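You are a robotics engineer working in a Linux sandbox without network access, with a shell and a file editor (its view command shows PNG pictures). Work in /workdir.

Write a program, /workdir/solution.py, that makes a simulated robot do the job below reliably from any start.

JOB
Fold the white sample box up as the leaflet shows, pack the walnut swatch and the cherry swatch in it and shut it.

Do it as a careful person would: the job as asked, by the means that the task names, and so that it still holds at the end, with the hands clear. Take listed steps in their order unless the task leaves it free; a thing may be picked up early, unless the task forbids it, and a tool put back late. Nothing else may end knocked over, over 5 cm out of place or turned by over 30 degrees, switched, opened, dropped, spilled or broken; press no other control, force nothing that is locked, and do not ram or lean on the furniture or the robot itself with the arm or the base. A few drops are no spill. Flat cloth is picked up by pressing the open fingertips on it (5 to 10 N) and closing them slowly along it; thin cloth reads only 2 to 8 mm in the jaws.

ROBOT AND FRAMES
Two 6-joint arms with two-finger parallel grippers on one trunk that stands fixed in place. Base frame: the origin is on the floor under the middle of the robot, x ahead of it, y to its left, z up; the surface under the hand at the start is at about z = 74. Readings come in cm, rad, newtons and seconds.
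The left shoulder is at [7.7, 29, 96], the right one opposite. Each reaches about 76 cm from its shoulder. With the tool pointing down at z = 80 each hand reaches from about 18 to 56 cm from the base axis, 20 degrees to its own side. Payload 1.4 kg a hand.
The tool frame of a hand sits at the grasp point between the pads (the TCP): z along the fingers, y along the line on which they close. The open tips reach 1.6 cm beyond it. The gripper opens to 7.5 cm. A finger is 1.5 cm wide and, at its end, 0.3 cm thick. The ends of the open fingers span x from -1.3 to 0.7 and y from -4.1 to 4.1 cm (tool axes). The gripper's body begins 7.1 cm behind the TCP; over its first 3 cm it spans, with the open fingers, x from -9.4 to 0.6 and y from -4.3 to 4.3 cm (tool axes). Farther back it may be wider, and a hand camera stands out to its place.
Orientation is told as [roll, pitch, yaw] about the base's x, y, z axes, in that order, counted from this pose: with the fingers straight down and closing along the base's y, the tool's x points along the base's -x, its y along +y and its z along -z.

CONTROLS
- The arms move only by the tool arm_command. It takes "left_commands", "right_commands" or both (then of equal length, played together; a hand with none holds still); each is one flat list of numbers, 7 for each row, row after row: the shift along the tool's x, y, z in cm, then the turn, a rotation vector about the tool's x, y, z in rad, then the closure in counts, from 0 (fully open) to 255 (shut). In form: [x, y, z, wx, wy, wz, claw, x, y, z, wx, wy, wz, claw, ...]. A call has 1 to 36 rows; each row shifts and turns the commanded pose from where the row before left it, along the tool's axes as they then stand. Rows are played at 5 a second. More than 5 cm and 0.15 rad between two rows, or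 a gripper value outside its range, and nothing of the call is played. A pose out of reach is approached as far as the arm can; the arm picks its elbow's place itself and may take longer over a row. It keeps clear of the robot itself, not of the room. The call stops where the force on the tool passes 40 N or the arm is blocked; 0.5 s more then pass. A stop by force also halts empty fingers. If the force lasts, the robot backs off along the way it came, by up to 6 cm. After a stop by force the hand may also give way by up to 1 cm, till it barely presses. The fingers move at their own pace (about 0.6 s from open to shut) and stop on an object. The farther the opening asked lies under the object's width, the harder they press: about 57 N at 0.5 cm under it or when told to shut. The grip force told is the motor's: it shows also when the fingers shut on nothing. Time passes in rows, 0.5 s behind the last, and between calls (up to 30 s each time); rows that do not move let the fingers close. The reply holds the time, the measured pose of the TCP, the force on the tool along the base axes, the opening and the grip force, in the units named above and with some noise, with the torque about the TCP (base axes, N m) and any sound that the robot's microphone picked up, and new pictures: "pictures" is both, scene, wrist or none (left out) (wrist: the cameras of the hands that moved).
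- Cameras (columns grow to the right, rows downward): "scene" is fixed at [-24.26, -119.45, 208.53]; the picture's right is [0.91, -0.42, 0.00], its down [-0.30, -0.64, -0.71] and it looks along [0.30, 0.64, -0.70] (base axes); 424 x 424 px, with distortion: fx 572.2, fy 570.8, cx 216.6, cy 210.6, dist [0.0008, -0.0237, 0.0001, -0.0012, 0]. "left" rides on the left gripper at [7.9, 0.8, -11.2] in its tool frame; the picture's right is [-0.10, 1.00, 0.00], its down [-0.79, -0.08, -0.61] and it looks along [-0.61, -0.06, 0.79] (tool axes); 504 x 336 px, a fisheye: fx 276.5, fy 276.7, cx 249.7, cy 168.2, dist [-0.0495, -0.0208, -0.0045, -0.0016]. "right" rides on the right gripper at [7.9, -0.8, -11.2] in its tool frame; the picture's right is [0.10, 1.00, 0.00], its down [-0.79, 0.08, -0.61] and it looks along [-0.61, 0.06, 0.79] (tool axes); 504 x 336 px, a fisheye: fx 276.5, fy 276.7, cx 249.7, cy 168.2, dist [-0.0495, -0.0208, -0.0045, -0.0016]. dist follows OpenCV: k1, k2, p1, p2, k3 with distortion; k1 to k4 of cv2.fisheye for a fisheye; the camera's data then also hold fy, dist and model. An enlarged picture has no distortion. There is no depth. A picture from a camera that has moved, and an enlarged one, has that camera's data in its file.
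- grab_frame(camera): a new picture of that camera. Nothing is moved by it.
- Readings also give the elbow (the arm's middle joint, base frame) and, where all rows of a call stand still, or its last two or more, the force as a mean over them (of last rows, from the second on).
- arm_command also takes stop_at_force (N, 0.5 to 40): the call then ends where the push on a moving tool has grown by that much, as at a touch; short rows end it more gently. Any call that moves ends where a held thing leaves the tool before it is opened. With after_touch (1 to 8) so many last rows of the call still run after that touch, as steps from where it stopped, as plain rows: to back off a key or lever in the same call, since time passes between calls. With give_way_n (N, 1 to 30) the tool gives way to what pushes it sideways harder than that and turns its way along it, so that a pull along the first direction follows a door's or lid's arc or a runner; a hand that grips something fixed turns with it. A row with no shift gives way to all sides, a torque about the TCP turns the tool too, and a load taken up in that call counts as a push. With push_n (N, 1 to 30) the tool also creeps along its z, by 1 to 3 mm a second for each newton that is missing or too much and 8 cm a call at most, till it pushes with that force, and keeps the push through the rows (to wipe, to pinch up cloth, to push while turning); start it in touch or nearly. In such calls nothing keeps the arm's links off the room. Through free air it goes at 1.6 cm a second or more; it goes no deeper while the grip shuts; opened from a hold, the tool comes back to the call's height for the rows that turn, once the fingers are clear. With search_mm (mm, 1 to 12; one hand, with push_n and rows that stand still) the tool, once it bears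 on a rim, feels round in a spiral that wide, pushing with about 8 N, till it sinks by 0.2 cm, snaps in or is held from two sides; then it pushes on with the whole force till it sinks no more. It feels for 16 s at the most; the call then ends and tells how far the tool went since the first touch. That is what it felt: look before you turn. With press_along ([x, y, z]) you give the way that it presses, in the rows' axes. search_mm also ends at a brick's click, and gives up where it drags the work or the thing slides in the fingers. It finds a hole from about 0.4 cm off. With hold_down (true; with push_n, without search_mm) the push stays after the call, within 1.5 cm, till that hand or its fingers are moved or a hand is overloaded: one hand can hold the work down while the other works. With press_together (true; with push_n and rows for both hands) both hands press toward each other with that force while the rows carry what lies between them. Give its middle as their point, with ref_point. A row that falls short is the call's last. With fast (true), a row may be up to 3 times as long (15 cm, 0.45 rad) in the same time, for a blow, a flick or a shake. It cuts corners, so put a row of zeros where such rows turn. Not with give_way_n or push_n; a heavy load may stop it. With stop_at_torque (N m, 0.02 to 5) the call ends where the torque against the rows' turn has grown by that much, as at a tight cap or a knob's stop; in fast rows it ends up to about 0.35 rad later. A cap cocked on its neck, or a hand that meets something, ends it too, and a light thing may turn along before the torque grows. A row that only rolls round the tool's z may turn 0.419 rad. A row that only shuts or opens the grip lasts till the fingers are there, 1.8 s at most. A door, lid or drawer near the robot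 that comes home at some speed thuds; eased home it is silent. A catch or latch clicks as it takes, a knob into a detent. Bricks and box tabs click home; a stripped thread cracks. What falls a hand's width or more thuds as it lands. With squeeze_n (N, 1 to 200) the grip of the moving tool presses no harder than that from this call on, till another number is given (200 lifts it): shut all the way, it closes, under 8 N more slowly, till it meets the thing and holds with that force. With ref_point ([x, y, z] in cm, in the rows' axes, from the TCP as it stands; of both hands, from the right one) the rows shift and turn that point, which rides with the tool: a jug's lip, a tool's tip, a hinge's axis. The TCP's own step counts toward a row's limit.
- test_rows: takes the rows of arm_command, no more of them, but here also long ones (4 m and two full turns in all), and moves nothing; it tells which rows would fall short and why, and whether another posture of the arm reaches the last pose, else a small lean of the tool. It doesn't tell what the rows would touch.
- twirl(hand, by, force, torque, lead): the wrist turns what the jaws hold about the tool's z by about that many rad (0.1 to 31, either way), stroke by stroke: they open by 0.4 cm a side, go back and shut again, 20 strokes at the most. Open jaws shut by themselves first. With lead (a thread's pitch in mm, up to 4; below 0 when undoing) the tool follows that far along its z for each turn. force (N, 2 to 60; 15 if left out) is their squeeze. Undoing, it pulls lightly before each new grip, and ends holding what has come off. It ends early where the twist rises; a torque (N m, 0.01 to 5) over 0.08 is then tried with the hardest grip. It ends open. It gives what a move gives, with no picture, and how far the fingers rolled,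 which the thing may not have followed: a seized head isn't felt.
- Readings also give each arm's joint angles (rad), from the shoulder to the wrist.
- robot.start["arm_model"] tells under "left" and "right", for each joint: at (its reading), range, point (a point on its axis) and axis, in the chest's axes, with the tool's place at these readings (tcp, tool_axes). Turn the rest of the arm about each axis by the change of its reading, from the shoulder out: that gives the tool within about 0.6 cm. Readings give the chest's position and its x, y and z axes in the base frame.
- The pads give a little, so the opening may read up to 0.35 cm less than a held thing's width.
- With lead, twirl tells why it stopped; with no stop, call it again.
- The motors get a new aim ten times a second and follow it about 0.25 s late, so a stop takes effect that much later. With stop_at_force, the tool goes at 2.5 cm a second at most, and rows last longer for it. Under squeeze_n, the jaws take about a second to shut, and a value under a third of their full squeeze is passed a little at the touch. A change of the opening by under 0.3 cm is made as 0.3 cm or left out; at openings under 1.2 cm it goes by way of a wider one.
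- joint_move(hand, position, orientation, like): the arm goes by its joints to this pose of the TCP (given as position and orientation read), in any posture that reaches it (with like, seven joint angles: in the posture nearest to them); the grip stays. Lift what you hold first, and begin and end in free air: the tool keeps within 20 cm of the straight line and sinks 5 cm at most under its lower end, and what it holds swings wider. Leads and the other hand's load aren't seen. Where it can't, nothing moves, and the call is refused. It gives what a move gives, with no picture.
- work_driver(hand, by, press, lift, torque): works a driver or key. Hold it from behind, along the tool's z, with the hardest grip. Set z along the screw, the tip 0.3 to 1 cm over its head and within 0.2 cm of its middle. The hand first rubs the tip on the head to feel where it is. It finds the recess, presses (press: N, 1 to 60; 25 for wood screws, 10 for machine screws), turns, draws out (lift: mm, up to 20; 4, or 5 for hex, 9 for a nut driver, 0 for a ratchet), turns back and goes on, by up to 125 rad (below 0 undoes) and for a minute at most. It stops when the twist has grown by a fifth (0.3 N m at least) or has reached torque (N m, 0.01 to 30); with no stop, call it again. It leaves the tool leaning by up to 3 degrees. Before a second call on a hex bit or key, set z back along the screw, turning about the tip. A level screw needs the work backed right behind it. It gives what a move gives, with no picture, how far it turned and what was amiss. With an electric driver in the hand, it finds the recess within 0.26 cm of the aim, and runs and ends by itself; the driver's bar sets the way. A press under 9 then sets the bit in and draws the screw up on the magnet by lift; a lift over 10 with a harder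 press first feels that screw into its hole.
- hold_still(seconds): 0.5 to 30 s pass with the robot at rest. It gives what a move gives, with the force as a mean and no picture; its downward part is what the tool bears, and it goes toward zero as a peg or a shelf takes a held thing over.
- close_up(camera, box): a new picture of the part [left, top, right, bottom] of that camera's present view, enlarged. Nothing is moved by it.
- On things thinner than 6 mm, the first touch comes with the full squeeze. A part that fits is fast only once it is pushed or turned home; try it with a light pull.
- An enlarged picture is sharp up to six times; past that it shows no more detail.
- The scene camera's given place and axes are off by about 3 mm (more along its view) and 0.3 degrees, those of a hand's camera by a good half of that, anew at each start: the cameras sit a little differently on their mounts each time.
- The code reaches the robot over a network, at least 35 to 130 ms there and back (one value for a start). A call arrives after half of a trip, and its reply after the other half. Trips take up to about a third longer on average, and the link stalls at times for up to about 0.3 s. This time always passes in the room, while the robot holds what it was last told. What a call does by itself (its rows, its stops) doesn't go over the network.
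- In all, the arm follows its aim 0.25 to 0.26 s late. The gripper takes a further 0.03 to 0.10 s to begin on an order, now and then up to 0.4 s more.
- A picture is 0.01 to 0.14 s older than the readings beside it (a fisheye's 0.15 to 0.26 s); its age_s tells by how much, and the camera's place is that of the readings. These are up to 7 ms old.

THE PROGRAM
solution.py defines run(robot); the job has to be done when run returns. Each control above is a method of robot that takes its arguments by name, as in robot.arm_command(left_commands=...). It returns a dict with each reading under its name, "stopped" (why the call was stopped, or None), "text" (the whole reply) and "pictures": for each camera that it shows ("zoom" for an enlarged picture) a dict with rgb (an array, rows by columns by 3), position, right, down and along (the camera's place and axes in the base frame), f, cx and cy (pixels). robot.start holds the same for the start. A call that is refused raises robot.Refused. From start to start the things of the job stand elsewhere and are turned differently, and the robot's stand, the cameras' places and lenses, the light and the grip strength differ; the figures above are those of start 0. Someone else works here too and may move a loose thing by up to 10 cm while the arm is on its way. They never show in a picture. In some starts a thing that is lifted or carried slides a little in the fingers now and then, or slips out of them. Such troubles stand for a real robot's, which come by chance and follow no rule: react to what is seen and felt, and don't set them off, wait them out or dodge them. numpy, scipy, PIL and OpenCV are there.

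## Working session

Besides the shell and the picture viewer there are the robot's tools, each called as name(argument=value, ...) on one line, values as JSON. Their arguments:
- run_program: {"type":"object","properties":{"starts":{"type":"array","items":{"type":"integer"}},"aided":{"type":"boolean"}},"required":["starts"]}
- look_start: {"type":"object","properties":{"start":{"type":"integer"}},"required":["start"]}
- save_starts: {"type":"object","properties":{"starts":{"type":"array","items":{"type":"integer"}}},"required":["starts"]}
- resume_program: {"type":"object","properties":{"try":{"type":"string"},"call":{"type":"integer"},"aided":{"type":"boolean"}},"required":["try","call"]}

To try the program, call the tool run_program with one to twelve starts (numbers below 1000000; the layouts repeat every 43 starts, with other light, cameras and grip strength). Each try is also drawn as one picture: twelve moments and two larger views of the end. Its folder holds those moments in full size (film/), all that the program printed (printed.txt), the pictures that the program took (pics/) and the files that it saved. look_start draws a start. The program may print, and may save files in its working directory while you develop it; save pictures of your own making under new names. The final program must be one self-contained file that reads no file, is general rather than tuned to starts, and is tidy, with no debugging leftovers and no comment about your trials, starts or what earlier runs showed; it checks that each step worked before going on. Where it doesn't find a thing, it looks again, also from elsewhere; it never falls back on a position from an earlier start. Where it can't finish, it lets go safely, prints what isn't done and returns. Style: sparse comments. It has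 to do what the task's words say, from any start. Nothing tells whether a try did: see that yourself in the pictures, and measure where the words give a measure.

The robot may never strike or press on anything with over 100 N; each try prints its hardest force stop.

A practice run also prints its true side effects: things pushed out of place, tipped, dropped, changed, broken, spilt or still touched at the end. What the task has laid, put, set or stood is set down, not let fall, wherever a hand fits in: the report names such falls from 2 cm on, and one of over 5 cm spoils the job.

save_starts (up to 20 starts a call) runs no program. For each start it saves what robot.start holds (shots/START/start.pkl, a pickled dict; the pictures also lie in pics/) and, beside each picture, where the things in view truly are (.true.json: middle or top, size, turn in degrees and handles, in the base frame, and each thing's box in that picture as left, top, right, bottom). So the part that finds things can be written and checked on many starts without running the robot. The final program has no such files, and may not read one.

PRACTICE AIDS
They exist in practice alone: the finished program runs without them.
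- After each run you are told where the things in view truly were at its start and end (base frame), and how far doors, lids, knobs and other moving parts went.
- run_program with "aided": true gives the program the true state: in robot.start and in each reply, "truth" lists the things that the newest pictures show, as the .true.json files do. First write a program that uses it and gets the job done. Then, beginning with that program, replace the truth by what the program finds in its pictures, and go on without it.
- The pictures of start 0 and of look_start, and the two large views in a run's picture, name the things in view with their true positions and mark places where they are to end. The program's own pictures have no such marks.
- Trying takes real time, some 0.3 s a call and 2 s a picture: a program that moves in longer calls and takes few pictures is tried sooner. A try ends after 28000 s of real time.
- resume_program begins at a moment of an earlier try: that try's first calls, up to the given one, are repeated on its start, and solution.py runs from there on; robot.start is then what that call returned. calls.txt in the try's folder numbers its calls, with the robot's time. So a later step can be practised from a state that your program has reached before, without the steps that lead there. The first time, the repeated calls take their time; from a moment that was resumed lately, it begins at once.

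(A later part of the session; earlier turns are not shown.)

```bash
cd /workdir; cat src/30_see.py src/40_cell.py
```

```text
# Pictures

class View:
    """An undistorted picture with its camera."""

    def __init__(self, picture):
        self.rgb, self.f = picture['rgb'], picture['f']
        self.centre = np.array([picture['cx'], picture['cy']])
        self.eye = np.array(picture['position'], float)
        self.M = np.array([picture['right'], picture['down'], picture['along']], float).T
        soft = cv2.GaussianBlur(self.rgb, (0, 0), 1.5).astype(np.float32)
        top, low = soft.max(2), soft.min(2)
        dark = ((top < 0.45 * np.percentile(top, 90)) & (top - low < 0.25 * top + 6)).astype(np.uint8)
        square = np.ones((7, 7), np.uint8)
        self.hidden = cv2.dilate(cv2.morphologyEx(dark, cv2.MORPH_OPEN, square), square) > 0
        tone = cv2.GaussianBlur(np.log(self.rgb[..., 2].astype(np.float32) + 25), (0, 0), 0.8)
        self.tone = np.where(self.hidden, np.nan, tone).astype(np.float32)

    def project(self, points):
        local = (points - self.eye) @ self.M
        return self.f * local[..., :2] / np.maximum(local[..., 2:], 1e-3) + self.centre, local[..., 2]

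    def slope(self, points, normals):
        """How far each point's image moves along its normal, per cm that the point moves."""
        local = (points - self.eye) @ self.M
        depth = np.maximum(local[:, 2:], 1e-3)
        return np.column_stack([normals, -np.sum(normals * local[:, :2] / depth, 1)]) @ self.M.T * self.f / depth

    def across(self, shape, idx, face):
        """Border samples that lie in the picture: index, face, point, pixel and outward normal in the picture."""
        P, out, up = shape.edge(idx, face)
        uv, depth = self.project(P)
        normal = unit(self.project(P + 0.05 * cross(up, out))[0] - uv)[:, ::-1] * [1, -1]
        normal *= np.sign(np.sum(normal * (self.project(P + 0.05 * out)[0] - uv), 1))[:, None]
        ok = (depth > 4) & (uv > 3).all(1) & (uv < np.array(self.rgb.shape[1::-1]) - 3).all(1)
        return idx[ok], face[ok], P[ok], uv[ok], normal[ok]

    def edges(self, uv, normal, reach):
        """Offset and strength of the likeliest fall from light to dark along each normal."""
        steps = np.arange(-np.ceil(reach.max()) - 1.5, np.ceil(reach.max()) + 1.6, 0.5)
        line = sample(self.tone, uv[:, None] + steps[None, :, None] * normal[:, None])
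        fall = np.nan_to_num(line[:, :-4] - line[:, 4:])
        before, here, after, steps = fall[:, :-2], fall[:, 1:-1], fall[:, 2:], steps[3:-3]
        peak = (here >= before) & (here > after) & (before > 0) & (after > 0) & (np.abs(steps) <= reach[:, None])
        score = np.where(peak, np.minimum(here, 0.25) * np.exp(-0.5 * (steps / reach[:, None]) ** 2), 0)
        best = np.arange(len(uv)), score.argmax(1)
        bend = np.minimum(before[best] - 2 * here[best] + after[best], -1e-6)
        return steps[best[1]] + 0.25 * (before[best] - after[best]) / bend, score[best] / 0.25


def sample(image, uv):
    return cv2.remap(image, np.asarray(uv, np.float32), None, cv2.INTER_LINEAR, borderValue=np.nan)


class Tracker:
    """Kalman filter over the box's place, its creases, and each arm's joint offsets and camera mount."""
    SHIFT, TURN, FOLD = slice(0, 3), slice(3, 6), slice(6, 6 + len(NAMES))

    def __init__(self, arms, table):
        self.arms, self.first = arms, {h: self.FOLD.stop + 18 * i for i, h in enumerate(HANDS)}
        self.x = np.zeros(self.FOLD.stop + 36)
        self.x[2] = table
        arm = np.r_[rad([1, 1, 1, 1.5, 1.5, 2]), np.zeros(6), [0.15] * 3, rad([0.2] * 3)]
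        self.C = np.diag(np.r_[2, 2, 0.2, 0, 0, 0.1, np.zeros(len(NAMES)), arm, arm] ** 2)

    def doubt(self, index, sigma, value=None):
        """Forget what is known of these states."""
        self.C[index, :], self.C[:, index] = 0, 0
        where = np.arange(len(self.x))[index]
        self.C[where, where] = np.square(sigma)
        if value is not None:
            self.x[index] = value

    def may_have_moved(self, shift, degrees):
        self.C[[0, 1, 5], [0, 1, 5]] += np.square([shift, shift, rad(degrees)])

    def expect(self, name, degrees, sigma=0.0):
        self.doubt(self.FOLD.start + NAMES.index(name), rad(sigma), rad(degrees))

    def angle(self, name):
        return deg(self.x[self.FOLD][NAMES.index(name)])

    def spread(self, name):
        return deg(np.sqrt(np.diag(self.C)[self.FOLD][NAMES.index(name)]))

    def shape(self, x=None):
        x = self.x.copy() if x is None else x
        return Shape(rv(x[3:6] * [1, 1, 0]) @ rv(x[5] * Z), x[:3], x[self.FOLD])

    def place(self, view, arm, x):
        """Put the view's camera where the state says it is; returns the twists that would move it."""
        own = x[self.first[arm.hand]:][:18]
        p, R, points, axes = arm.fk(arm.q - arm.offset + own[:6] + own[6:12])
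        view.eye, view.M = p + R @ (view.mount[0] + own[12:15]), R @ rv(own[15:]) @ view.mount[1]
        joints = np.column_stack([axes, cross(points, axes)])
        return np.vstack([joints, joints, np.column_stack([np.zeros((3, 3)), R.T]),
                          np.column_stack([R.T, cross(view.eye, R.T)])])

    def jacobian(self, view, arm, x, shape, idx, P, normal):
        twists = np.zeros((len(x), 6))
        twists[self.first[arm.hand]:][:18] = -self.place(view, arm, x)
        twists[self.SHIFT, 3:] = np.eye(3)
        twists[self.TURN] = np.column_stack([np.eye(3), cross(x[:3], np.eye(3))])
        hinges = np.einsum('nij,nj->ni', shape.R, HINGE)
        twists[self.FOLD] = np.column_stack([hinges, cross(np.einsum('nij,nj->ni', shape.R, CREASE) + shape.t, hinges)])
        slope = view.slope(P, normal)
        J = np.column_stack([cross(P, slope), slope]) @ twists.T
        J[:, self.FOLD] *= CARRIED[:, EDGE_PANEL[idx]].T
        return J, norm(slope, axis=1)

    def fit(self, view, arm):
        """Match the blank's borders to a hand's picture; returns the share of them that was found."""
        self.doubt(slice(self.first[arm.hand] + 6, self.first[arm.hand] + 12), rad(0.25), 0)
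        x, C = self.x.copy(), self.C
        for share in (1, 0.7, 0.45, 0.25, 0.12, 0.05, 0, 0):
            shape = self.shape(x)
            self.place(view, arm, x)
            idx, face, P, uv, normal = view.across(shape, *shape.seen(view.eye))
            if len(idx) < 10:
                return 0.0
            J, scale = self.jacobian(view, arm, x, shape, idx, P, normal)
            noise = np.hypot(0.4, 0.05 * scale)
            wide = np.sqrt(np.sum(J @ (share ** 2 * self.C + C * (share < 0.3)) * J, 1))
            reach = np.minimum(2.5 * wide + 4 * noise, 45)
            offset, strength = view.edges(uv, normal, reach)
            rest, sigma = offset, np.maximum(reach / 4, noise)
            for _ in range(4):
                weight = (strength > 0.25) / (8 * sigma ** 2 + 8 * rest ** 2)
                A = J.T @ (weight[:, None] * J)
                C = self.C @ np.linalg.inv(np.eye(len(x)) + A @ self.C)
                step = self.x - x + C @ (J.T @ (weight * offset) + A @ (x - self.x))
                rest = offset - J @ step
            x = x + step
        self.x, self.C = x, (C + C.T) / 2
        self.place(view, arm, x)
        for hand, a in self.arms.items():
            own = x[self.first[hand]:]
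            a.offset = own[:6] + own[6:12]
        shown = np.isfinite(sample(view.tone, uv[None])[0])
        view.matched = idx[shown], ((strength > 0.25) & (np.abs(rest) < 2.5 * noise))[shown]
        return view.matched[1].mean() if shown.any() else 0.0


# Moving and looking

PLATFORM = np.array([3.65, 0, 82.15]), np.array([13.65, 45, 4.35])
WIDE = [20, 0, 484, 335]


class Cell:
    """The robot with what it knows of the table."""

    def __init__(self, robot):
        self.robot, self.reply = robot, robot.start
        self.arms = {hand: Arm(robot.start, hand) for hand in HANDS}
        self.box = Tracker(self.arms, 74.0)
        self.things = {}
        self.heard = ''
        self.random = np.random.default_rng(0)

    @property
    def table(self):
        return self.box.x[2]

    def other(self, arm):
        return self.arms['right' if arm.hand == 'left' else 'left']

    def take(self, reply):
        self.reply = reply
        self.heard += reply['text']
        for arm in self.arms.values():
            arm.read(reply)

    def rows(self, arm, path, pace):
        """Rows, with the aim after each, for a path of (joint angles, opening or None)."""
        rows, aim, (p, R), claw = [], arm.aim, arm.aim_pose, arm.claw
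        for goal, width in path:
            goal, start, first = goal - arm.offset, aim, claw
            last = claw if width is None else 255 * np.clip(1 - width / OPEN, 0, 1)
            ends = [arm.fk(start + f * (goal - start))[:2] for f in np.linspace(0, 1, 5)]
            length = max(max(norm(b[0] - a[0]) / pace, norm(rvec(a[1].T @ b[1])) / min(0.13, pace / 20))
                         for a, b in zip(ends, ends[1:]))
            n = max(1, int(np.ceil(4 * length)))
            for f in np.arange(1, n + 1) / n:
                aim, claw = start + f * (goal - start), first + f * (last - first)
                to, To = arm.fk(aim)[:2]
                rows.append(([*R.T @ (to - p), *rvec(R.T @ To), round(claw)], aim, (to, To)))
                p, R = to, To
        return rows

    def play(self, paths, pace=4.0, wait=0, **options):
        """Move the arms along their paths together; False if the robot stopped on the way."""
        rows = {arm: self.rows(arm, path, pace) for arm, path in paths.items()}
        n = max(map(len, rows.values())) + wait
        for r in rows.values():
            r += [([0] * 6 + r[-1][0][6:], *r[-1][1:])] * (n - len(r))
        for i in range(0, n, 36):
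            commands = {a.hand + '_commands': [float(x) for row in r[i:i + 36] for x in row[0]] for a, r in rows.items()}
            self.take(self.robot.arm_command(**commands, **options))
            short = 'out of reach' in self.reply['text']
            for arm, r in rows.items():
                row, arm.aim, arm.aim_pose = r[i:i + 36][-1]
                arm.claw = row[6]
                if self.reply['stopped'] or short:
                    arm.aim, arm.aim_pose = arm.reading, read_pose(self.reply, arm.hand)
            if self.reply['stopped'] or short:
                return False
        return True

    def resume(self, arm):
        """After a stop the commanded pose is not known exactly; a joint move sets it anew."""
        p, R = arm.aim_pose
        angles = Rotation.from_matrix(R @ down()).as_euler('xyz')
        self.take(self.robot.joint_move(hand=arm.hand, position=p.tolist(), orientation=angles.tolist(),
                                        like=list(self.reply[arm.hand + '_joint angles'])))

    def grip(self, arm, width, wait=2, **options):
        return self.play({arm: [(arm.aim + arm.offset, width)]}, wait=wait, **options)

    def room(self, arm, q, width=None, other=None):
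        """Clearance of an arm from the robot itself and from the things that stay where they are."""
        balls = arm.balls(q, width)
        gaps = [block_gap(balls, *block) for block in (PLATFORM, *self.things.values())]
        return np.min(gaps + ([] if other is None else [ball_gap(balls, other)]), 0) - 0.5

    def other_balls(self, arm):
        other = self.other(arm)
        return np.vstack([other.balls(other.q), other.balls(other.aim + other.offset)])

    def route(self, arm, goal, width):
        """A path in joint space that keeps clear of everything, or None."""
        shape, other, start = self.box.shape(), self.other_balls(arm), arm.aim + arm.offset

        def gap(q):
            balls = np.vstack([arm.balls(q, w) for w in {round(arm.width), round(width)}])
            return min(self.room(arm, q, max(width, arm.width), other) + 1, shape.gap(balls),
                       (balls[:, 2] - balls[:, 3]).min() - self.table)

        ends = [(q, gap(q) - 0.2, min(arm.margin(q) - 0.001, 0.05)) for q in (start, goal)]

        def slack(q):
            if arm.margin(q) < min(m for _, _, m in ends):
                return -1
            return gap(q) - min(2.0, *(g + 4 * norm(q - end) for end, g, _ in ends))

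        def free(a, b):
            length, gone = norm((b - a) * [55, 55, 45, 28, 24, 12]) + 1e-6, 0
            while gone < length:
                s = slack(a + (b - a) * gone / length)
                if s < 0:
                    return False
                gone += max(0.7, s + 0.7)
            return slack(b) >= 0

        def raised(q, height):
            p, R = arm.fk(q)[:2]
            return arm.ik(p + height * Z, R)

        if free(start, goal):
            return [goal]
        trees = [[(start, None)], [(goal, None)]]
        seeds = [(k, raised(q, h)) for h in (4, 8, 14) for k, q in enumerate((start, goal))]
        for i in range(500):
            k, q = seeds[i] if i < len(seeds) else (i % 2, None)
            if q is None:
                q = start + self.random.random() * (goal - start) + self.random.normal(0, 0.15 + i / 600, 6)
            near = min(trees[k], key=lambda n: norm(n[0] - q))
            if not free(near[0], q):
                continue
            trees[k].append((q, near))
            across = min(trees[1 - k], key=lambda n: norm(n[0] - q))
            if free(q, across[0]):
                halves = [[], []]
                for half, node in ((halves[k], trees[k][-1]), (halves[1 - k], across)):
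                    while node:
                        half.append(node[0])
                        node = node[1]
                path, short = halves[0][::-1] + halves[1], []
                while len(path) > 1:
                    j = next(j for j in range(len(path) - 1, 0, -1) if j == 1 or free(path[0], path[j]))
                    path = path[j:]
                    short.append(path[0])
                return short
        return None

    def travel(self, arm, goal, width=None, wait=1):
        path = self.route(arm, goal, arm.width if width is None else width)
        if path is None:
            raise Trouble(f'no free way for the {arm.hand} arm')
        if not self.play({arm: [(q, width) for q in path]}, wait=wait):
            raise Trouble(f'the {arm.hand} arm was stopped on its way')

    def settle(self, arm, q, within=0.2):
        """Work off what joint friction leaves of a move in free air."""
        goal = arm.fk(q)
        for _ in range(4):
            if norm(arm.where() - goal[0] - goal[1] @ TIP) < within:
                return
            self.play({arm: [(arm.aim + arm.offset + q - arm.q, None)]}, wait=1)

    def snap(self, arm, box=WIDE):
        view = View(self.robot.close_up(camera=arm.hand, box=box)['pictures']['zoom'])
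        p, R = read_pose(self.reply, arm.hand)
        view.mount = R.T @ (view.eye - p), R.T @ view.M
        self.box.place(view, arm, self.box.x)
        return view

    def look(self, arm, box=WIDE):
        return self.box.fit(self.snap(arm, box), arm)
```

```bash
cd /workdir; cat src/50_plan.py src/60_strokes.py
```

```text
# Planning

AMPLE = 1.5
OUTLINE = [0, 12, 24, 27, 32, 35, 36, 38, 41, 42, 44, 49]


def stacked(strokes):
    return Step(*(np.array([[step[i] for step in stroke] for stroke in strokes], float) for i in range(6)))


def card_room(steps, shapes, touched):
    """Clearance of the hand from the table and from the raised panels; its fingers may meet the touched ones."""
    balls = hand_at(steps.tcp, steps.R, steps.width)
    table = shapes[0].t[0, 2]
    room = (balls[..., 2] - balls[..., 3] - table)[..., HAND[:, 2] < -2].min((1, 2)) * 2
    for k, shape in enumerate(shapes):
        flat = [name for i, name in enumerate(NAMES) if shape.R[i, 2, 2] > 0.99 and abs(shape.t[i, 2] - table) < 2]
        here = balls[:, k % balls.shape[1]]
        room = np.minimum(room, np.minimum(shape.gap(here[:, ~FINGERS], flat),
                                           shape.gap(here[:, FINGERS], flat + list(touched)) + 0.5))
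    return room


def apart(worker, holders, firm):
    """Gap between a working arm and each holding one; a rough pass leaves the likeliest for a fine one."""
    rough = ball_gap(holders[0][:, OUTLINE], worker[0, 1::3][:, OUTLINE].reshape(-1, 4))
    near, gaps = np.argsort(-np.minimum(rough - 1.5, firm) - 0.01 * rough)[:20], np.full(len(rough), -1.0)
    gaps[near] = np.min([ball_gap(b[near], a[::-2].reshape(-1, 4)) for a, b in zip(worker, holders)], 0) - 0.8
    return gaps


class Task:
    """The ways of doing one stroke. stroke(shape, *option) gives its steps and the creases' angles at each."""

    def __init__(self, shape, stroke, options, touched=(), holds=(), held=(), liking=lambda *option: 0):
        self.stroke, self.options = stroke, list(options)
        strokes = [stroke(shape, *option) for option in self.options]
        shapes = [shape.folded(folds) for _, folds in strokes[0]]
        self.steps = stacked([[step for step, _ in s] for s in strokes])
        self.room = card_room(self.steps, shapes, touched)
        self.liking = np.array([liking(*option) for option in self.options])
        self.holds = None
        if holds:
            steps = stacked([[hold] for hold in holds])
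            room = card_room(steps, shapes, held)
            self.holds, self.hold_room = Step(*(a[room > 0.3] for a in steps)), room[room > 0.3]


Plan = namedtuple('Plan', 'merit arm option hold')


class Planner(Cell):

    def rate(self, arm, steps, room):
        """Merit of each stroke for this arm, and its balls as they stand and as they are commanded."""
        q, aim = arm.solve(steps)
        merit = np.minimum(room, 10 * np.minimum(arm.margin(q), arm.margin(aim)).min(1) - 0.3)
        good = np.flatnonzero(merit > 0)
        q, aim, width = q[good], aim[good], steps.width[good]
        (p, R), (to, To) = arm.fk(q)[:2], arm.fk(aim)[:2]
        twist = np.arccos(np.minimum((np.sum(R * To, (2, 3)) - 1) / 2, 1))
        strain = np.maximum(norm(to - p, axis=2) / 11.5, twist / 0.35)
        balls = np.stack([arm.balls(q, width), arm.balls(aim, width)])
        room = [8 * (1 - strain), block_gap(balls, *PLATFORM).min(0) - 0.5]
        room += [block_gap(balls[0], *block) - 0.5 for block in self.things.values()]
        return good, np.minimum(np.min(room, (0, 2), initial=AMPLE), merit[good]), balls

    def plan(self, task, R=np.eye(3), t=ZERO, hands=HANDS):
        """The best way to do a task, were the box first moved by (R, t)."""
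        best, score = Plan(-1, None, None, None), -np.inf
        for arm in (self.arms[hand] for hand in hands):
            good, merit, balls = self.rate(arm, task.steps.moved(R, t), task.room)
            if task.holds and merit.max(initial=0) > 0:
                ways, firm, bodies = self.rate(self.other(arm), task.holds.moved(R, t), task.hold_room)
            for i in np.argsort(-merit - task.liking[good])[:16]:
                value, hold = merit[i], None
                if value <= 0 or value + task.liking[good[i]] <= score:
                    continue
                if task.holds:
                    if not len(ways):
                        break
                    both = np.minimum(firm, apart(balls[:, i], bodies[:, :, 0], firm))
                    j = np.argmax(both - 0.5 * task.holds.R[ways, 0, 2, 2])
                    value, hold = min(value, both[j]), Step(*(a[ways[j], 0] for a in task.holds))
                if value > 0 and value + task.liking[good[i]] > score:
                    best, score = Plan(value, arm, task.options[good[i]], hold), value + task.liking[good[i]]
        return best


# Strokes: each gives a list of (step, creases' angles there)

MOMENT = 17.0  # N cm that it takes to bend a long crease
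WALL = 4.72
LENGTH = {'side': WALL, 'inner': 4.34, 'tuck': 3.87, 'wing': 3.9}
PRESSING = {True: ((146, 9, 254), (152, 13, 259), (158, 17, 263), (164, 21, 267), (168, 25, 268)),
            False: ((152, 6, 239), (163, 7, 248), (172, 9, 257), (175, 12, 260))}  # angle, force, its direction


class Across:
    """A hand set across a crease of the base, its inner finger towards the base."""
    INNER, OUTER = -1, 1

    def __init__(self, shape, name, along, body, pitch):
        i = NAMES.index(name)
        R, t = shape.R[PARENT[i]], shape.t[PARENT[i]]
        self.origin = R @ (CREASE[i] + along * np.abs(HINGE[i])) + t
        self.out, self.axis, self.up = R @ WAY[i], R @ HINGE[i], R[:, 2]
        yaw = bearing(self.axis * body)
        self.R = down(yaw, pitch, yaw)
        self.spread = np.sign(self.out @ self.R[:, 1]) * V / 2
        self.tip = lowest(self.R)

    def ray(self, degrees):
        return np.cos(rad(degrees)) * self.out + np.sin(rad(degrees)) * self.up

    def on(self, r, degrees, off=CARD / 2):
        """A point on the outer face of the flap."""
        return self.origin + r * self.ray(degrees) + off * self.ray(degrees - 90)

    def step(self, finger, at, width, roll=0, force=ZERO, torque=ZERO):
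        return Step(at, turn(self.axis, roll) @ self.R, self.tip + finger * width * self.spread, width, force, torque)


def nip(shape, name, along, body, pitch):
    """One finger pins the crease while the other grips the flat flap's edge, and the hand rolls."""
    hand, length = Across(shape, name, along, body, pitch), LENGTH[name.split()[-1]]
    at, width = hand.on(-0.6, 0, -CARD), length + 1.5
    steps = [hand.step(hand.INNER, at + height * Z, width, -2.5) for height in (2.5, 0.7, 0)]
    steps.append(hand.step(hand.INNER, at, width, -2.5, -26 * Z, -4 * width * hand.axis))
    for roll in np.linspace(6, 37, 5):
        steps.append(hand.step(hand.INNER, at, length + 0.4, roll, -22 * Z, MOMENT * hand.axis))
    steps += [hand.step(hand.INNER, at, width + 0.3, 30, -8 * Z), hand.step(hand.INNER, at + 0.5 * Z, OPEN, 15),
              hand.step(hand.INNER, at + 4 * Z, OPEN, 0)]
    return [(step, {}) for step in steps]


def sweep(shape, name, limit, along, body, pitch, leans):
    """The outer finger's pad carries a slightly raised flap up and over, and presses it down."""
    hand, first, kind = Across(shape, name, along, body, pitch), shape.angle(name), name.split()[-1]
    length, moment = LENGTH[kind], MOMENT * (1 if kind == 'side' else 0.75)
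    depth = np.clip(length * np.sin(rad(first)) - 0.2, 0.6, 1.4)

    def posture(degrees):
        return np.interp(degrees, [30, 80], [5, 3]), -np.interp(degrees, [30, 110], leans)

    def carrying(degrees, load, away=0.0):
        width, roll = posture(degrees)
        if degrees < 90 + roll:
            at, r = hand.on(length, degrees) - depth * hand.ray(90 + roll), length
        else:
            at, r = hand.on(length - 1.3, degrees), length - 1.3
        grip = np.interp(degrees, [25, 65], [4, 0]) * (load > 0)
        force = load * moment / r * hand.ray(degrees + 90) - grip * hand.ray(degrees)
        return hand.step(hand.OUTER, at + away * hand.out, width, roll, force), {name: degrees}

    before, after = carrying(first, 0, 1.2), carrying(min(65, 0.45 * limit), 0, 0.6)
    steps = [(before[0].raised(2.5), before[1]), before, carrying(first, 0, -0.2), carrying(first, 0.2)]
    top = min(limit, 141)
    steps += [carrying(first + f * (top - first), min(1, 0.4 + 3 * f)) for f in np.linspace(0, 1, 10)[1:]]
    for degrees, press, way in PRESSING[kind == 'side']:
        if degrees <= limit:
            steps.append((hand.step(hand.OUTER, hand.on(length - 1.0, degrees), *posture(degrees), press * hand.ray(way)),
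                          {name: degrees}))
    return steps + [carrying(top - 1, 0.3), carrying(top - 36, 0.3), after, (after[0].raised(4), after[1])]


def pressing(shape, spots, press):
    """Ways for a hand to press on the card with both fingertips."""
    for (name, u, v), yaw, pitch in product(spots, range(0, 360, 30), (-40, -28, -14, 0, 14, 28)):
        yaw = yaw + bearing(shape.R[0, :, 0])
        R = down(yaw, pitch, yaw)
        yield Step(shape.at(name, u, v, CARD), R, lowest(R), OPEN, -press * Z)


def leaning(shape, spots, press, away):
    """Ways for a hand to press on the card with shut fingers while it leans out of the other one's way."""
    for (name, u, v), yaw, lean, aside in product(spots, range(0, 360, 45), (20, 35), (-35, 0, 35)):
        R = down(yaw + bearing(shape.R[0, :, 0]), lean, bearing(-away) + aside)
        yield Step(shape.at(name, u, v, CARD), R, lowest(R), 0.0, -press * Z)


def pinching(shape, name, places, press):
    """Ways for a hand to hold a wall upright by its faces."""
    for along, body, pitch in product(places, (1, -1), (-40, -30, -20, -10, 0, 12, 24)):
        hand = Across(shape, name, along, body, pitch)
        yield hand.step(0, hand.on(1.7, 86, 0), 4.5, -4, -press * Z)


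def fold_ear(shape, name, body, lean):
    """One fingertip sweeps an ear round to its side wall. The hand turns so that no slanted flank of the finger
    meets the ear's top edge, which would push the wall over instead. Last it sets the wall upright again."""
    i = NAMES.index(name)
    side, first = NAMES[PARENT[i]], min(shape.angle(name), 0)
    way, inwards = shape.R[0] @ WAY[i], -shape.R[0] @ WAY[PARENT[i]]
    origin, sense = shape.at('base', CREASE[PARENT[i], 0], CREASE[i, 1], 1.4), cross(way, inwards)[2]
    slant = WALL * np.cos(rad(min(shape.angle(side), 88)))

    def finger(degrees, off, push=0.0, r=4.3):
        ray, ahead = (np.cos(a) * way + np.sin(a) * inwards for a in rad([degrees, degrees + 90]))
        turned = np.interp(degrees, [-45, 0, 90, 165], [-10, 25, 55, 90] if body > 0 else [0, 40, 45, 0])
        width = np.interp(degrees, [0, 90], [6.5, 3.5])
        R = down(bearing(body * way) + sense * turned, lean, bearing(-way))
        step = Step(origin + r * ray - off * ahead, R, TIP - sense * body * width / 2 * V, width, push * ahead)
        return step, {name: degrees, side: 86}

    def wall(outside, height, push=0.0):
        R, at = down(bearing(body * way), lean, bearing(-way)), origin - 2 * way - outside * inwards + height * Z
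        return Step(at, R, TIP - sense * body * 2.5 * V, 5.0, push * inwards), {name: 90, side: 86}

    before, after = finger(first, slant + 1.6), finger(125, 1.2)
    steps = [finger(degrees, 0.5, 1.7) for degrees in (first * 0.7 + 10, 30 + first / 3, 60, 95, 125, 152)]
    steps += [finger(175, 0.5, 2.0, 3.9), finger(150, 0.8), after, (after[0].raised(5), after[1])]
    steps += [wall(2.2, 5), wall(2.2, 2), wall(0.1, 2, 2.0), wall(1.5, 2), wall(1.5, 5.5)]
    return [(before[0].raised(5), before[1]), before, *steps]


def on_inner(shape, along, front, top, inner, inset):
    """A point on the outer face of the inner wall, the way into that face, and the creases' angles."""
    folds = {'front': front, 'top': top, 'inner': inner}
    folded = shape.folded(folds)
    return folded.at('inner', along, -17.88 + inset, 0), folded.axes('inner')[:, 2], folds


def raise_front(shape, along, body, pitch):
    """The outer pad carries the front flap up, stands it against the ears and bends its top over."""
    hand, lean, width = Across(shape, 'front', along, body, pitch), 25, 4.5
    first = np.array([shape.angle(name) for name in ('front', 'top', 'inner')])
    depth = np.clip((on_inner(shape, along, *first, 0)[0][2] - shape.t[0, 2]) / np.cos(rad(lean)), 0.3, 1.3)

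    def carrying(angles, push, grip=0.0, away=0.0):
        at, into, folds = on_inner(shape, along, *angles, 0 if sum(angles) < 90 - lean else 1.2)
        chord = unit(at - hand.origin)
        if sum(angles) < 90 - lean:
            at, into = at - depth * hand.ray(90 - lean), cross(hand.axis, chord)
        return hand.step(hand.OUTER, at + away * hand.out, width, -lean, push * into - grip * chord), folds

    before, after, bent = carrying(first, 0, away=1.2), carrying((48, 38, first[2]), 0, away=0.6), first[1:] + [7, 11]
    steps = [(before[0].raised(2.5), before[1]), before, carrying(first, 0, away=-0.2)]
    steps += [carrying((first[0] + f * (90 - first[0]), *bent), 2.4, grip)
              for f, grip in ((0.08, 2.5), (0.2, 2), (0.35, 1), (0.55, 0), (0.78, 0), (1, 0))]
    steps += [carrying((94, top, first[2] + 20), 5.5) for top in (25, 50, 72)]
    return steps + [carrying((80, 50, bent[1]), 1.5), carrying((62, 40, first[2]), 0.5), after, (after[0].raised(3), after[1])]


def roll_front(shape, along, body, pitch):
    """The inner finger rolls the flap over the ears and down; the outer one follows and backs the front wall."""
    hand = Across(shape, 'front', along, body, pitch)
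    first = [shape.angle(name) for name in ('front', 'top', 'inner')]

    def rolling(front, top, inner, push, off, width=6.0, lean=15, back=0.0):
        at, into, folds = on_inner(shape, along, front, top, inner, 1.2)
        return hand.step(hand.INNER, at - off * into, width, -lean, push * into - back * hand.out), folds

    before = rolling(*first, 0, 1.6)
    steps = [(before[0].raised(3), before[1]), before, rolling(70, first[1] + 5, first[2] + 3, 1.5, 0.3)]
    steps += [rolling(*s) for s in ((88, 48, 22, 3, 0.2), (94, 60, 29, 5, 0.1, 5.5), (93, 74, 33, 5.5, 0, 4.6, 15, 2),
                                    (93, 86, 37, 6, 0, 4.2, 12, 5), (93, 90, 50, 6, 0, 3.6, 8, 7))]
    folds = {'front': 90, 'top': 90, 'inner': 70}
    low = [hand.step(hand.OUTER, hand.on(r, 90), width, -lean, -press * Z - 2 * hand.out)
           for r, width, lean, press in ((1.4, 3.7, 3, 9), (0.2, 3.7, 0, 12), (0.3, 3.7, 0, 0))]
    shut = hand.step(0, hand.on(0.4, 90, -0.4), 1.0)
    return steps + [(step, folds) for step in (*low, shut, shut._replace(width=3.5), shut._replace(width=3.5).raised(6))]


def on_lid(shape, along, lid, back=None):
    """The blank with its lid swung to an angle, the back wall leading, and the creases' angles."""
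    back = min(max(lid - 9, lid * 0.6), 90) if back is None else back
    folds = {'back': back, 'lid': lid - back}
    return shape.folded(folds), folds


def lift_lid(shape, wing, body, lean):
    """A light pinch on a wing, which pivots between the pads, lifts the lid off the table."""
    v = shape.R[0, :, 1]

    def carrying(degrees, push=0.0, width=0.0, away=0.0):
        folded, folds = on_lid(shape, 0, degrees)
        R = down(bearing(body * v), np.interp(degrees, [20, 58], [0, lean]), bearing(v))
        at = folded.at(wing, np.sign(CREASE[NAMES.index(wing), 0]) * 11.0, 20.5) - away * R[:, 2]
        return Step(at, R, TIP, width, push * folded.axes('lid')[:, 2]), folds

    steps = [carrying(0, 0, 3.5, 4), carrying(0, 0, 3.5), carrying(0)]
    steps += [carrying(degrees, min(degrees / 25, 1.3)) for degrees in (10, 26, 42, 58)]
    return steps + [carrying(42, 0.5), carrying(26), carrying(26, 0, 3.5), carrying(26, 0, 3.5, 4.5)]


def swing_lid(shape, along, yaw, lean, home):
    """Shut fingers get under the lid's end and swing it up until the back wall stands. On its way home they carry
    it on till the other hand takes it over, and then back the box up from behind."""
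    v, first = shape.R[0, :, 1], shape.angle('back') + shape.angle('lid')

    def carrying(degrees, push, away=0.0):
        folded, folds = on_lid(shape, along, degrees, shape.angle('back') if degrees == first else None)
        R = down(bearing(v) + yaw, np.interp(degrees, [50, 110], [lean, 30]), bearing(-v))
        flank = rad(max(degrees, 103 - lean))
        inwards, ahead = -np.cos(flank) * v - np.sin(flank) * Z, np.cos(flank) * Z - np.sin(flank) * v
        at = folded.at('lid', along, 28.2, 0) + 3.3 * inwards - 0.35 * ahead
        return Step(at + away * v, R, TIP, 0.0, push * folded.axes('lid')[:, 2]), folds

    before = carrying(first, 0, 3.5)
    steps = [(before[0].raised(5), before[1]), before]
    if not home:
        steps += [carrying(first + f * (102 - first), min(3 * f, 1.2)) for f in np.linspace(0, 1, 7)]
        after = carrying(36, 0, 4)
        return steps + [carrying(80, 0.5), carrying(55, 0), after, (after[0].raised(5), after[1])]
    steps += [carrying(first + f * (156 - first), min(3 * f, 1.2)) for f in np.linspace(0, 1, 9)]
    last, folds = steps[-1]
    behind = [Step(shape.at('base', along, at, z), last.R, TIP, 0.0) for at, z in ((4, 13), (10.5, 8), (9.8, 3.5), (8.5, 3.5))]
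    return steps + [(step, folds) for step in (last.raised(3), *behind)]


def tuck_in(shape, along, body, pitch):
    """The outer pad holds the lid down by its tuck, bends the tuck in over the front wall and lowers it."""
    hand, u = Across(shape, 'front', along, body, pitch), shape.R[0, :, 0]
    lid, first = shape.angle('lid'), shape.angle('tuck')

    def carrying(lid, tuck, moment=0.0, away=0.0, press=0.0):
        folds = {'back': 90, 'lid': lid, 'tuck': tuck}
        folded = shape.folded(folds)
        at = folded.at('tuck', along, 28.13 + 2.6, 0)
        levers = [cross(u, at - folded.at(name, along, CREASE[NAMES.index(name), 1])) for name in ('lid', 'tuck')]
        force = np.linalg.solve([*levers, u], [11, moment, 0]) - press * Z if moment else ZERO
        return hand.step(hand.OUTER, at - away * folded.axes('tuck')[:, 2], OPEN, -14, force), folds

    steps = [carrying(lid, first, away=3), carrying(lid, first, away=1), carrying(lid + 2, first + 2, 2), carrying(69, first + 6, 3)]
    steps += [carrying(69 + 2 * f, first + 6 + f * (102 - first), 3 + 14 * f) for f in (0.12, 0.3, 0.5, 0.7, 0.88, 1)]
    steps += [carrying(74.5, 107, 17, press=1), carrying(79, 104, 16, press=3)]
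    last, folds = steps[-1]
    after = last._replace(at=last.at + 1.5 * hand.out + 0.5 * Z, force=ZERO)
    return steps + [(step, folds) for step in (last._replace(force=-3 * Z), after, after.raised(5))]


SWATCH = np.array([11, 4.8, 1.7])


def carry(middle, yaw, goal, goal_yaw, body, pitch, flip):
    """Take a swatch by its long sides and set it down elsewhere."""
    steps = []
    for at, angle, widths in ((middle, yaw + body, (OPEN, OPEN, 4.8, 4.8)), (goal, goal_yaw + flip, (4.8, 4.8, 5.7, 5.7))):
        R = down(angle, pitch, angle)
        low = at - 0.5 * Z + 0.9 * np.sin(rad(pitch)) * heading(angle)
        steps += [Step(low + h * Z, R, lowest(R), w) for h, w in zip((8, 0, 0, 8), widths)]
    return [(step, {}) for step in steps]
```

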